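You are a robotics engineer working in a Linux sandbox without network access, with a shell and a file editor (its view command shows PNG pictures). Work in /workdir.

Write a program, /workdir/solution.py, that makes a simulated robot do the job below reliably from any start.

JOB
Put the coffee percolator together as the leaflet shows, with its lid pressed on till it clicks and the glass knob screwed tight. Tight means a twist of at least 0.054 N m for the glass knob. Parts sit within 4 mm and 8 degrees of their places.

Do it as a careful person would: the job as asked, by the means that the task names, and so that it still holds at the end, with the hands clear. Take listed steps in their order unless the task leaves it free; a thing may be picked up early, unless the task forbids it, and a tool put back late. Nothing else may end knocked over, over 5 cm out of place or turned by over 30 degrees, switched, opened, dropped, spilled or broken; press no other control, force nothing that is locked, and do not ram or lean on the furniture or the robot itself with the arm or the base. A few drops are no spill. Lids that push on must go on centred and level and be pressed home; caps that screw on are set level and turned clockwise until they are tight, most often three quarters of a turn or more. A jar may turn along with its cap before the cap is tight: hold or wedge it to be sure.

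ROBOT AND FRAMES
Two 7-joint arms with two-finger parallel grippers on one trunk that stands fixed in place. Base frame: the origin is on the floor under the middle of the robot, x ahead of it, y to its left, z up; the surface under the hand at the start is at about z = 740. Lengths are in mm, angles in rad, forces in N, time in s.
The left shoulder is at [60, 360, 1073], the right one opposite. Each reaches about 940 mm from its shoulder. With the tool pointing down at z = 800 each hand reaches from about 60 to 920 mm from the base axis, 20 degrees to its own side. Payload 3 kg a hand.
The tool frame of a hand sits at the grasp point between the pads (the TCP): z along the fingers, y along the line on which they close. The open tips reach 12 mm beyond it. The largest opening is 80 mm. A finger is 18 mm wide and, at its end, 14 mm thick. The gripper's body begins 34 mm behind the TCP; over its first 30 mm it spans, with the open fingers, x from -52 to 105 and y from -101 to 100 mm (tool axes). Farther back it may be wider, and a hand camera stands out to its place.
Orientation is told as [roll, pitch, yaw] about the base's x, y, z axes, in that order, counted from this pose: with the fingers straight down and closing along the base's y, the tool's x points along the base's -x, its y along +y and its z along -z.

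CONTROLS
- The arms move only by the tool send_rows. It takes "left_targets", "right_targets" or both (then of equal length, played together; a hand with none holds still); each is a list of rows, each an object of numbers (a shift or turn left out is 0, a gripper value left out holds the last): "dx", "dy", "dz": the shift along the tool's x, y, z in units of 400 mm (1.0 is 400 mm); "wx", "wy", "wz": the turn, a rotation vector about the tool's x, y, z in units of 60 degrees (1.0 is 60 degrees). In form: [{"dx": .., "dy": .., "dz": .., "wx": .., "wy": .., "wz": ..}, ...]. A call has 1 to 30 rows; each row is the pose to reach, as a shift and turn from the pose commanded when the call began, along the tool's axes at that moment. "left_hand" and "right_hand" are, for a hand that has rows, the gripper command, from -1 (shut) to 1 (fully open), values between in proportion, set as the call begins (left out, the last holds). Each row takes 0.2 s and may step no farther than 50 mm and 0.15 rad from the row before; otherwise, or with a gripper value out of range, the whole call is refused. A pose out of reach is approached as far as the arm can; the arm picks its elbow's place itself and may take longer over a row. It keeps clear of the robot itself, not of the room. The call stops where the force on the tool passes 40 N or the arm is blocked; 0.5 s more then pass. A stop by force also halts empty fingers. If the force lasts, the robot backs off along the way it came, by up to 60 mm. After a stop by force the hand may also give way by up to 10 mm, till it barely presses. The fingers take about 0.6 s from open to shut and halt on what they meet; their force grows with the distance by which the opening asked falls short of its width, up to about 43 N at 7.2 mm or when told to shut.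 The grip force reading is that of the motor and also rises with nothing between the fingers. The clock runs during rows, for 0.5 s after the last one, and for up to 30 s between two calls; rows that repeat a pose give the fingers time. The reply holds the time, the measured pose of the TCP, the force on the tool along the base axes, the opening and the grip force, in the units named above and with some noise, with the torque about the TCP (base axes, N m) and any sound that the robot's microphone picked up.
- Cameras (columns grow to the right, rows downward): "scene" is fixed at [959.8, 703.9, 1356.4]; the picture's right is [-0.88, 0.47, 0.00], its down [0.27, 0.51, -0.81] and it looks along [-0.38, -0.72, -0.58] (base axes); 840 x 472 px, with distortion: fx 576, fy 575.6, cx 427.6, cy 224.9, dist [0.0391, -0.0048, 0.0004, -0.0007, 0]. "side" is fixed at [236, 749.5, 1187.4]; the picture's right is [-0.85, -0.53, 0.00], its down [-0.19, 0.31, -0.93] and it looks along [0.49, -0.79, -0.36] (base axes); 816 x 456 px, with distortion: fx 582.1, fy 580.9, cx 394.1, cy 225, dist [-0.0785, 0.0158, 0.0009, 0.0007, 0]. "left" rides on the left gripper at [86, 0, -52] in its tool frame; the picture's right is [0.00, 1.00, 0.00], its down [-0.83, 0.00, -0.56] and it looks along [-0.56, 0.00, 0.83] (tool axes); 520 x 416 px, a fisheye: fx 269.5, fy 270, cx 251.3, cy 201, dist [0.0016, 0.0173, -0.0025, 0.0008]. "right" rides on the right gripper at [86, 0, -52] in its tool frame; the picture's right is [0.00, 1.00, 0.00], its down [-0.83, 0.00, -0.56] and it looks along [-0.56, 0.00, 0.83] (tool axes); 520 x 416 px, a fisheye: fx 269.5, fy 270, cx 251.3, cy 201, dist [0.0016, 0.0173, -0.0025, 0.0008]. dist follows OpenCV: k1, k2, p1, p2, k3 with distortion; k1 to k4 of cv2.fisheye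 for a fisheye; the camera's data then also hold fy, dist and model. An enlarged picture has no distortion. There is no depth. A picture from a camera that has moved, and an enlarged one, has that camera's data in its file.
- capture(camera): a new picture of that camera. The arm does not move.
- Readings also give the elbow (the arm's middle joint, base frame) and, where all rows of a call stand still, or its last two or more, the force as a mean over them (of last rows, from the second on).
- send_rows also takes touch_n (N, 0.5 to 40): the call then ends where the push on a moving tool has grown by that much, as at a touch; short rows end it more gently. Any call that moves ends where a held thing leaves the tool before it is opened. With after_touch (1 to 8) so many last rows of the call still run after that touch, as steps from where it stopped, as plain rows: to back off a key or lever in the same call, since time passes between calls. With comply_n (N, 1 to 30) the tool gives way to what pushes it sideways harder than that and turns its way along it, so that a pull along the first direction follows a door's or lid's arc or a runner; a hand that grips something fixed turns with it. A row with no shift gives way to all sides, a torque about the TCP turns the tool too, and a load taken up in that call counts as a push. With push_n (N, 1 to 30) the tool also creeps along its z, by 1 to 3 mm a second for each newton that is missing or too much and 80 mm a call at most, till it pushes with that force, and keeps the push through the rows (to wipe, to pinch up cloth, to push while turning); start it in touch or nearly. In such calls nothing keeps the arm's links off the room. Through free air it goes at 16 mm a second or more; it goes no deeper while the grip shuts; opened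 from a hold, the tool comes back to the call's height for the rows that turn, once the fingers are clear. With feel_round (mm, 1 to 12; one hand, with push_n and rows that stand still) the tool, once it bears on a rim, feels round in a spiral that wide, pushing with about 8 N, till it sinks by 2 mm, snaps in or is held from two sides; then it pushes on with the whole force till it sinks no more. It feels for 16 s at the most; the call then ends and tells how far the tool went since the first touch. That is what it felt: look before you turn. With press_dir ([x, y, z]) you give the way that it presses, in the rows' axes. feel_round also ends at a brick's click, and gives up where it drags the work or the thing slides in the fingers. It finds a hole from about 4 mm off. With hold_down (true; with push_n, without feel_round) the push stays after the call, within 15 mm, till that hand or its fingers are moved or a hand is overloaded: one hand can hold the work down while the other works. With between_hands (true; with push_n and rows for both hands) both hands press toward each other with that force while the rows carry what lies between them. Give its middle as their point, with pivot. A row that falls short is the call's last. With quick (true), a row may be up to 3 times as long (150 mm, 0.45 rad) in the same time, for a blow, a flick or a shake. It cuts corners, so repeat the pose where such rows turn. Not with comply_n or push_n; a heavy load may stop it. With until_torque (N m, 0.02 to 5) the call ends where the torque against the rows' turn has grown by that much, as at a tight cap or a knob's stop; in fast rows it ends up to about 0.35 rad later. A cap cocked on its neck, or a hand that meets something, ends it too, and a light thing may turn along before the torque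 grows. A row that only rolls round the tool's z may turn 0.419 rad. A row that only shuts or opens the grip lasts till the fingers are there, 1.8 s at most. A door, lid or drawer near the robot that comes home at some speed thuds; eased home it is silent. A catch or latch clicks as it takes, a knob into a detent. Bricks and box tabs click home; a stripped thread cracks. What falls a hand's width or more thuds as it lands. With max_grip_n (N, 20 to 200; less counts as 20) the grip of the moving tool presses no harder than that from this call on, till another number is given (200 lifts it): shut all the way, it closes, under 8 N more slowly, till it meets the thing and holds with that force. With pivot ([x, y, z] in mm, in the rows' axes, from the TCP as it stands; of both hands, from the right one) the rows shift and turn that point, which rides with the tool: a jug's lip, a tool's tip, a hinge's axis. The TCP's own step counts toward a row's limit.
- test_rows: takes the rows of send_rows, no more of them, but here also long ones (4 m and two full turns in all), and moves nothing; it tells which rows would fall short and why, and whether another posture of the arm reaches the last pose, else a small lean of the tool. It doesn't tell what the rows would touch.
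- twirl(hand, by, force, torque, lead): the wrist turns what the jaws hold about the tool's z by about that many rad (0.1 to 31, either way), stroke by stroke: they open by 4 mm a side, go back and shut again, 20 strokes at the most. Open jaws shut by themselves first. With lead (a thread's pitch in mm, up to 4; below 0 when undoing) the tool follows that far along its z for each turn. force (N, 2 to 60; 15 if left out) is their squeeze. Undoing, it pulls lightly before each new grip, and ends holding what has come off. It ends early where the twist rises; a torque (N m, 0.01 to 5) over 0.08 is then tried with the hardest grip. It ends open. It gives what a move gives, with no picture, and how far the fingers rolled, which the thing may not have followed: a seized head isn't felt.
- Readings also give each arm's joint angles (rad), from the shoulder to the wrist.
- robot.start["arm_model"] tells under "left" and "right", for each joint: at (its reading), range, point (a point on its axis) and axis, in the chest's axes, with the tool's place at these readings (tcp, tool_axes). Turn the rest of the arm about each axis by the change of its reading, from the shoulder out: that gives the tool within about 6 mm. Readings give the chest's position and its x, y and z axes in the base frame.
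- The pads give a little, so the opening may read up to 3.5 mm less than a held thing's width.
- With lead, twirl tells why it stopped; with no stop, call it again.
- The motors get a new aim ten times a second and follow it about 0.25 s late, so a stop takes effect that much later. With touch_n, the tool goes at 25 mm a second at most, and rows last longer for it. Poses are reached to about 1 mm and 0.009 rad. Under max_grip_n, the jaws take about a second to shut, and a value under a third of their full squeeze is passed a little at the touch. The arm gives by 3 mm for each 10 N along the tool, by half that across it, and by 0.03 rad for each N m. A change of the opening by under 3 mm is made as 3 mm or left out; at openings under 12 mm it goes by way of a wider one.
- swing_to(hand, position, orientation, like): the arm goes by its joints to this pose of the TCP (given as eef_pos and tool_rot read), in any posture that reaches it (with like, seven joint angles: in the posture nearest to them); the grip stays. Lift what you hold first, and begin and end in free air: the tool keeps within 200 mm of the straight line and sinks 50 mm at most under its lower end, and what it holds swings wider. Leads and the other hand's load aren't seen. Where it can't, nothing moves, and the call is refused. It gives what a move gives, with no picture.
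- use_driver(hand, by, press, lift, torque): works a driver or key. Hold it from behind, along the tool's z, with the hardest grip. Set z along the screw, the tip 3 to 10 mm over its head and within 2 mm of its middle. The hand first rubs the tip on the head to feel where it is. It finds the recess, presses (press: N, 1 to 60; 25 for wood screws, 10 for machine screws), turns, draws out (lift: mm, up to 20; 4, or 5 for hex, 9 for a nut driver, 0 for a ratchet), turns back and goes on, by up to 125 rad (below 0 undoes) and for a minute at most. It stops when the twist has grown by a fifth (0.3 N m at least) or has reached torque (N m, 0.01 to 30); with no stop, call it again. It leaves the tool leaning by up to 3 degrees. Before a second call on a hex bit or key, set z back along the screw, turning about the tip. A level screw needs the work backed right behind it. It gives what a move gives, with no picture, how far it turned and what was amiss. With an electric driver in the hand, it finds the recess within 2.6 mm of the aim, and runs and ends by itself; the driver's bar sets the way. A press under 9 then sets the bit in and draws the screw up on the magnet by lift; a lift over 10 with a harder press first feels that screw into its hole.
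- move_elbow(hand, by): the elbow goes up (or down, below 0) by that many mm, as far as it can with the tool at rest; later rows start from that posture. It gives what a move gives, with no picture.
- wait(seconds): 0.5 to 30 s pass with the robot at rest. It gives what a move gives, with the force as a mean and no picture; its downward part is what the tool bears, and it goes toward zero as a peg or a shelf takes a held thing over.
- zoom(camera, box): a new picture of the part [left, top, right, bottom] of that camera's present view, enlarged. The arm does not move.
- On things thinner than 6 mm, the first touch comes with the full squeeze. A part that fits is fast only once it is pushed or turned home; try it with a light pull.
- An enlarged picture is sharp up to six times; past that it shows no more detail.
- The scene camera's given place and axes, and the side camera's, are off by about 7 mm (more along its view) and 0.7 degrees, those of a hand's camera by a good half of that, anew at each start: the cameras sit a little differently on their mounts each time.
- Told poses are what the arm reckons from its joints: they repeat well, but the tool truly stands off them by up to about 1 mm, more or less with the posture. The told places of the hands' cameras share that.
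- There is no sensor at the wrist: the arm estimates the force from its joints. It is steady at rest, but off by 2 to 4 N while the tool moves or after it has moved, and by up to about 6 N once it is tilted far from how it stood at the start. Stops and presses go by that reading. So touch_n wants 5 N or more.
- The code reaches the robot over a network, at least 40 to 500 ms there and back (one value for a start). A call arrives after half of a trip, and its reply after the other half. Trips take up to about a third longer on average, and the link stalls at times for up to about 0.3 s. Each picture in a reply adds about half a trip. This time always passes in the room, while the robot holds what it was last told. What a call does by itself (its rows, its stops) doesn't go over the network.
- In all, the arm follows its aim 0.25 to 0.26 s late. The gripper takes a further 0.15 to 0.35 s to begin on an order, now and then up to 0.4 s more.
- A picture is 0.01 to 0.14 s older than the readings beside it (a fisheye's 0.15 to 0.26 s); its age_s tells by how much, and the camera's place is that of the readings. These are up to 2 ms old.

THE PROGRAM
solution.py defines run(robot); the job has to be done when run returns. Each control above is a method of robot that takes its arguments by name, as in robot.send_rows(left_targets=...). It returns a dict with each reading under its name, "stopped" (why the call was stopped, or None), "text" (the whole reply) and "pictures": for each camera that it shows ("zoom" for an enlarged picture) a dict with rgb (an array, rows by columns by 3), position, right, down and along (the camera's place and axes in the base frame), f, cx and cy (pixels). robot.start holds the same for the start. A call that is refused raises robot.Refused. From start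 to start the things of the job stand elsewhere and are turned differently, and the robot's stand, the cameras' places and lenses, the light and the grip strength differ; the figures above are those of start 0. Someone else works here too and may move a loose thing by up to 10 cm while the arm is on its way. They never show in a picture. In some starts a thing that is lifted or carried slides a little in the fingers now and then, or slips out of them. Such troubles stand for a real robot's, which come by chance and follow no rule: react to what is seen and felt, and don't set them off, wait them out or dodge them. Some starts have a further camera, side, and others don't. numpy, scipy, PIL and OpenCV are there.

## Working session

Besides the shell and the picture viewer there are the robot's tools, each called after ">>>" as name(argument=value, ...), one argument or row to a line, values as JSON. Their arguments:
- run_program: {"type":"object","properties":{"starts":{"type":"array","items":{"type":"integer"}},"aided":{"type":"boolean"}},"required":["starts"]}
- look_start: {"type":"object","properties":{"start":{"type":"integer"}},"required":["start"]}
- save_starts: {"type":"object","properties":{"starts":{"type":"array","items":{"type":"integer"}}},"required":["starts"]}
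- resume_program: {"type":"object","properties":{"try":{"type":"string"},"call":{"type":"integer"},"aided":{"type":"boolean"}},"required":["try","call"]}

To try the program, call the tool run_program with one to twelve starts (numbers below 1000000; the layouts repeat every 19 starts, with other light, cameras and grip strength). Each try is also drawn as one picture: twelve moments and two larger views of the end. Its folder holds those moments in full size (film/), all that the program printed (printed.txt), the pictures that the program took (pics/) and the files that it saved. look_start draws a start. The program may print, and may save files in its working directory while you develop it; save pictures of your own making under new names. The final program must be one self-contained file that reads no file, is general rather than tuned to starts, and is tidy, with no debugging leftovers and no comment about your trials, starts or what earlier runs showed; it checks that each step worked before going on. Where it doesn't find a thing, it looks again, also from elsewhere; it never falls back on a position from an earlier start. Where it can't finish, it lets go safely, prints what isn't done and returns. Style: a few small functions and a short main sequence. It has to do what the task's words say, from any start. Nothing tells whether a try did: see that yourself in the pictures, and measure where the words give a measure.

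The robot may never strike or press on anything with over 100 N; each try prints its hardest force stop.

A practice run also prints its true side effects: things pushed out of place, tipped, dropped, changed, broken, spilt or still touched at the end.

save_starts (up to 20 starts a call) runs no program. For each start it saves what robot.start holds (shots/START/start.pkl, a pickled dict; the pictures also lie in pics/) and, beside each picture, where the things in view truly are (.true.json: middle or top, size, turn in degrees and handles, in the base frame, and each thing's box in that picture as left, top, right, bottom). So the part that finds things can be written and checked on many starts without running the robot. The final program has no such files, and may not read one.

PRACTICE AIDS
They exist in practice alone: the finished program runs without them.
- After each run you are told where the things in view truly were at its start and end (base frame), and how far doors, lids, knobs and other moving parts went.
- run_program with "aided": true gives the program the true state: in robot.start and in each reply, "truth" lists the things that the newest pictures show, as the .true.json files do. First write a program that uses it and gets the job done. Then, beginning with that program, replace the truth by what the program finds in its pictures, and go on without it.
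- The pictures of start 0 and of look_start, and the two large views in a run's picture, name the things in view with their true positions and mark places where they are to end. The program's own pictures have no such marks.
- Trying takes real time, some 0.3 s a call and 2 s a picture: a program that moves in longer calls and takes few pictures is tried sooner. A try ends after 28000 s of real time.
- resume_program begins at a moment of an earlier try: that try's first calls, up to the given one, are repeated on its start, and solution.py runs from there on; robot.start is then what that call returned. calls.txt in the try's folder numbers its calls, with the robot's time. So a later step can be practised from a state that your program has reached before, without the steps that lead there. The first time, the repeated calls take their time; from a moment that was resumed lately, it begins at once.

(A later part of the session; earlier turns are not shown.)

View /tmp/a143.png

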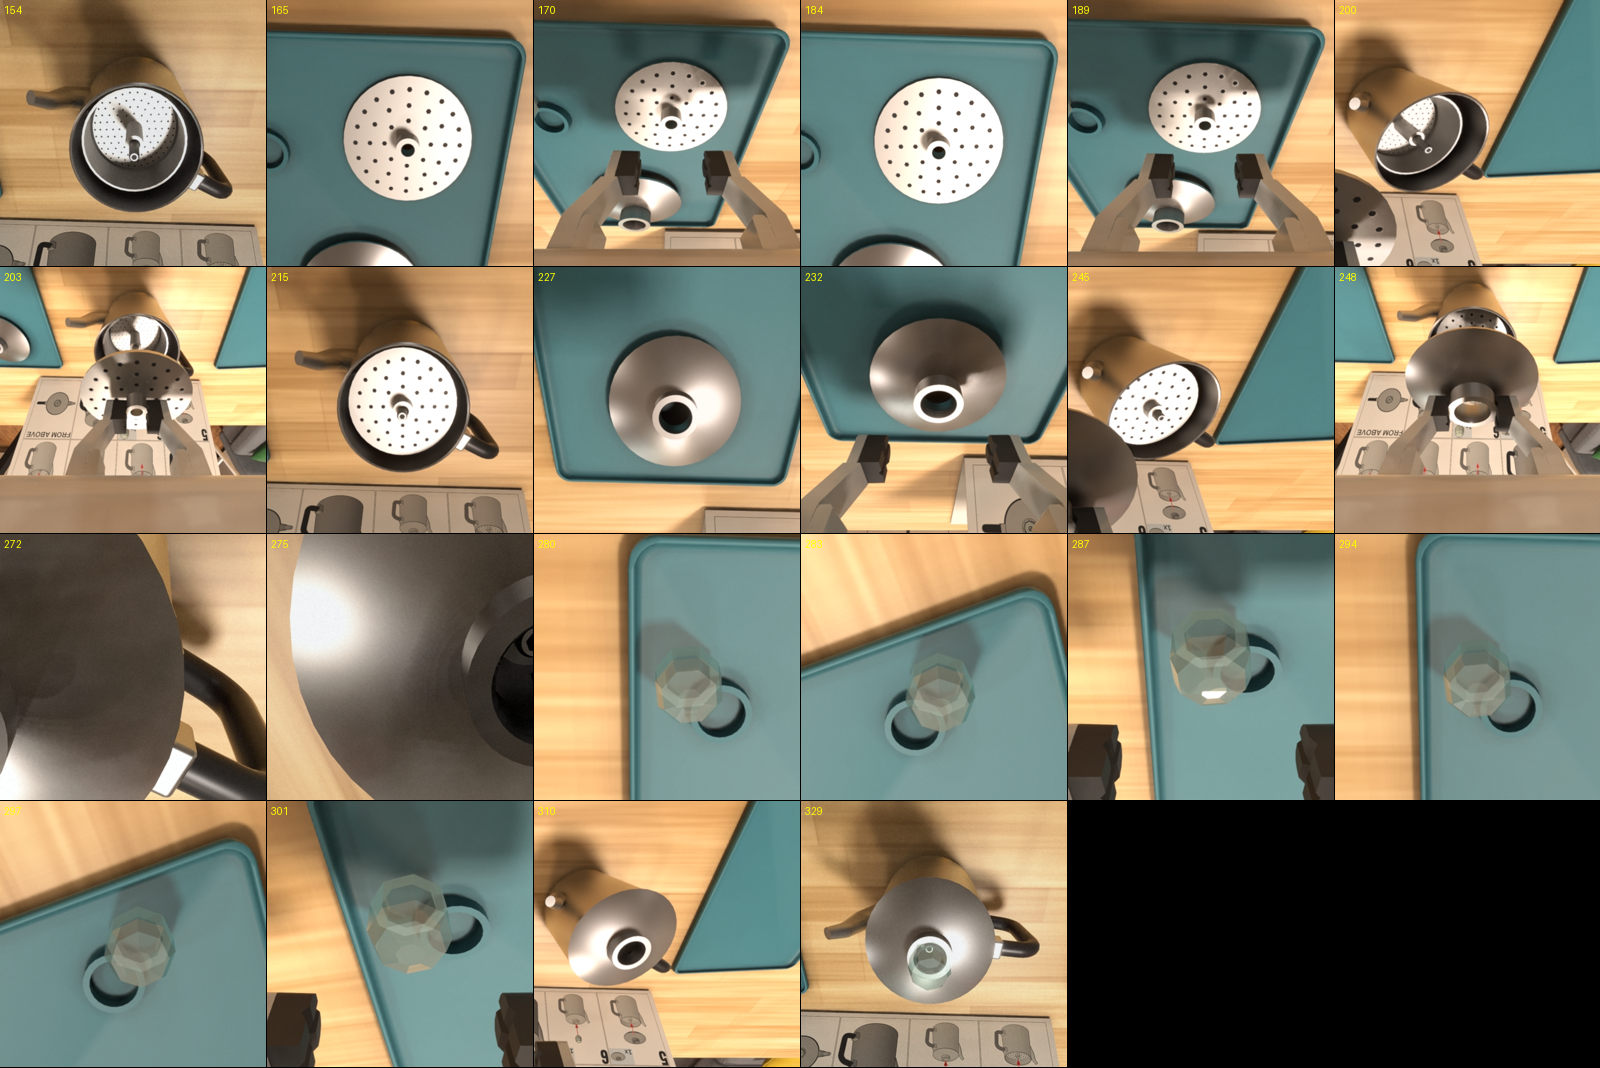

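View /tmp/a144.png

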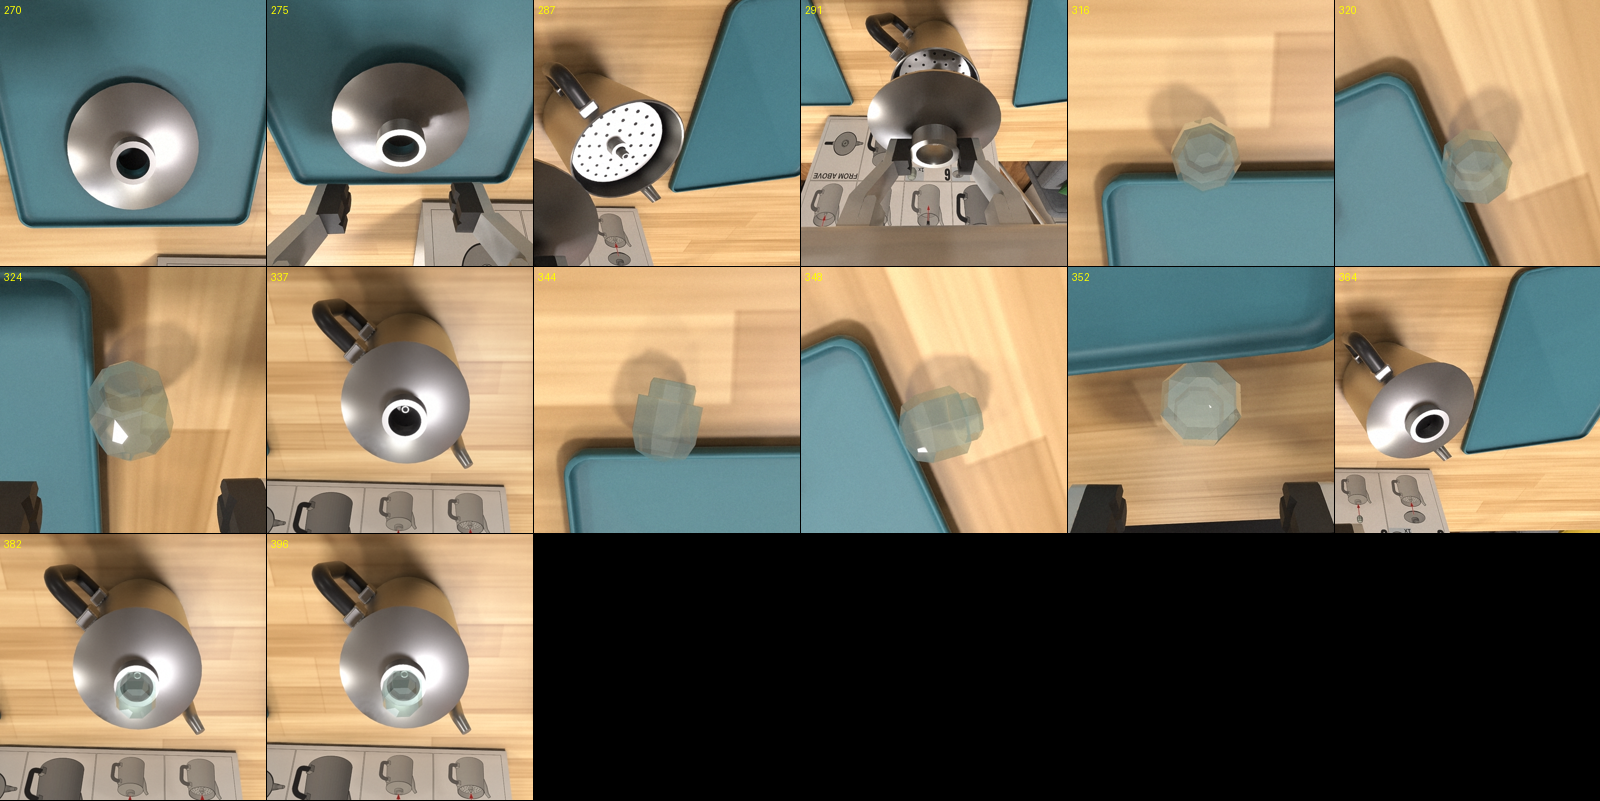

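```bash
cd /workdir && md5sum solution.py runs/031_start146/solution.py runs/029_start131/solution.py runs/026_start119/solution.py && grep -nE "open\(|pickle|truth|LOG|imwrite" solution.py; for k in "slipped" "off its seat" "no longer where" "met something" "Not done"; do echo "$k: $(grep -l "$k" runs/026_*/printed.txt runs/029_*/printed.txt runs/031_*/printed.txt | wc -l) tries, $(cat runs/026_*/printed.txt runs/029_*/printed.txt runs/031_*/printed.txt | grep -c "$k") times"; done
```

```text
74738907b8d526331b27c036a79c3022  solution.py
74738907b8d526331b27c036a79c3022  runs/031_start146/solution.py
74738907b8d526331b27c036a79c3022  runs/029_start131/solution.py
74738907b8d526331b27c036a79c3022  runs/026_start119/solution.py
slipped: 8 tries, 9 times
off its seat: 3 tries, 3 times
no longer where: 12 tries, 12 times
met something: 1 tries, 1 times
Not done: 0 tries, 0 times
```

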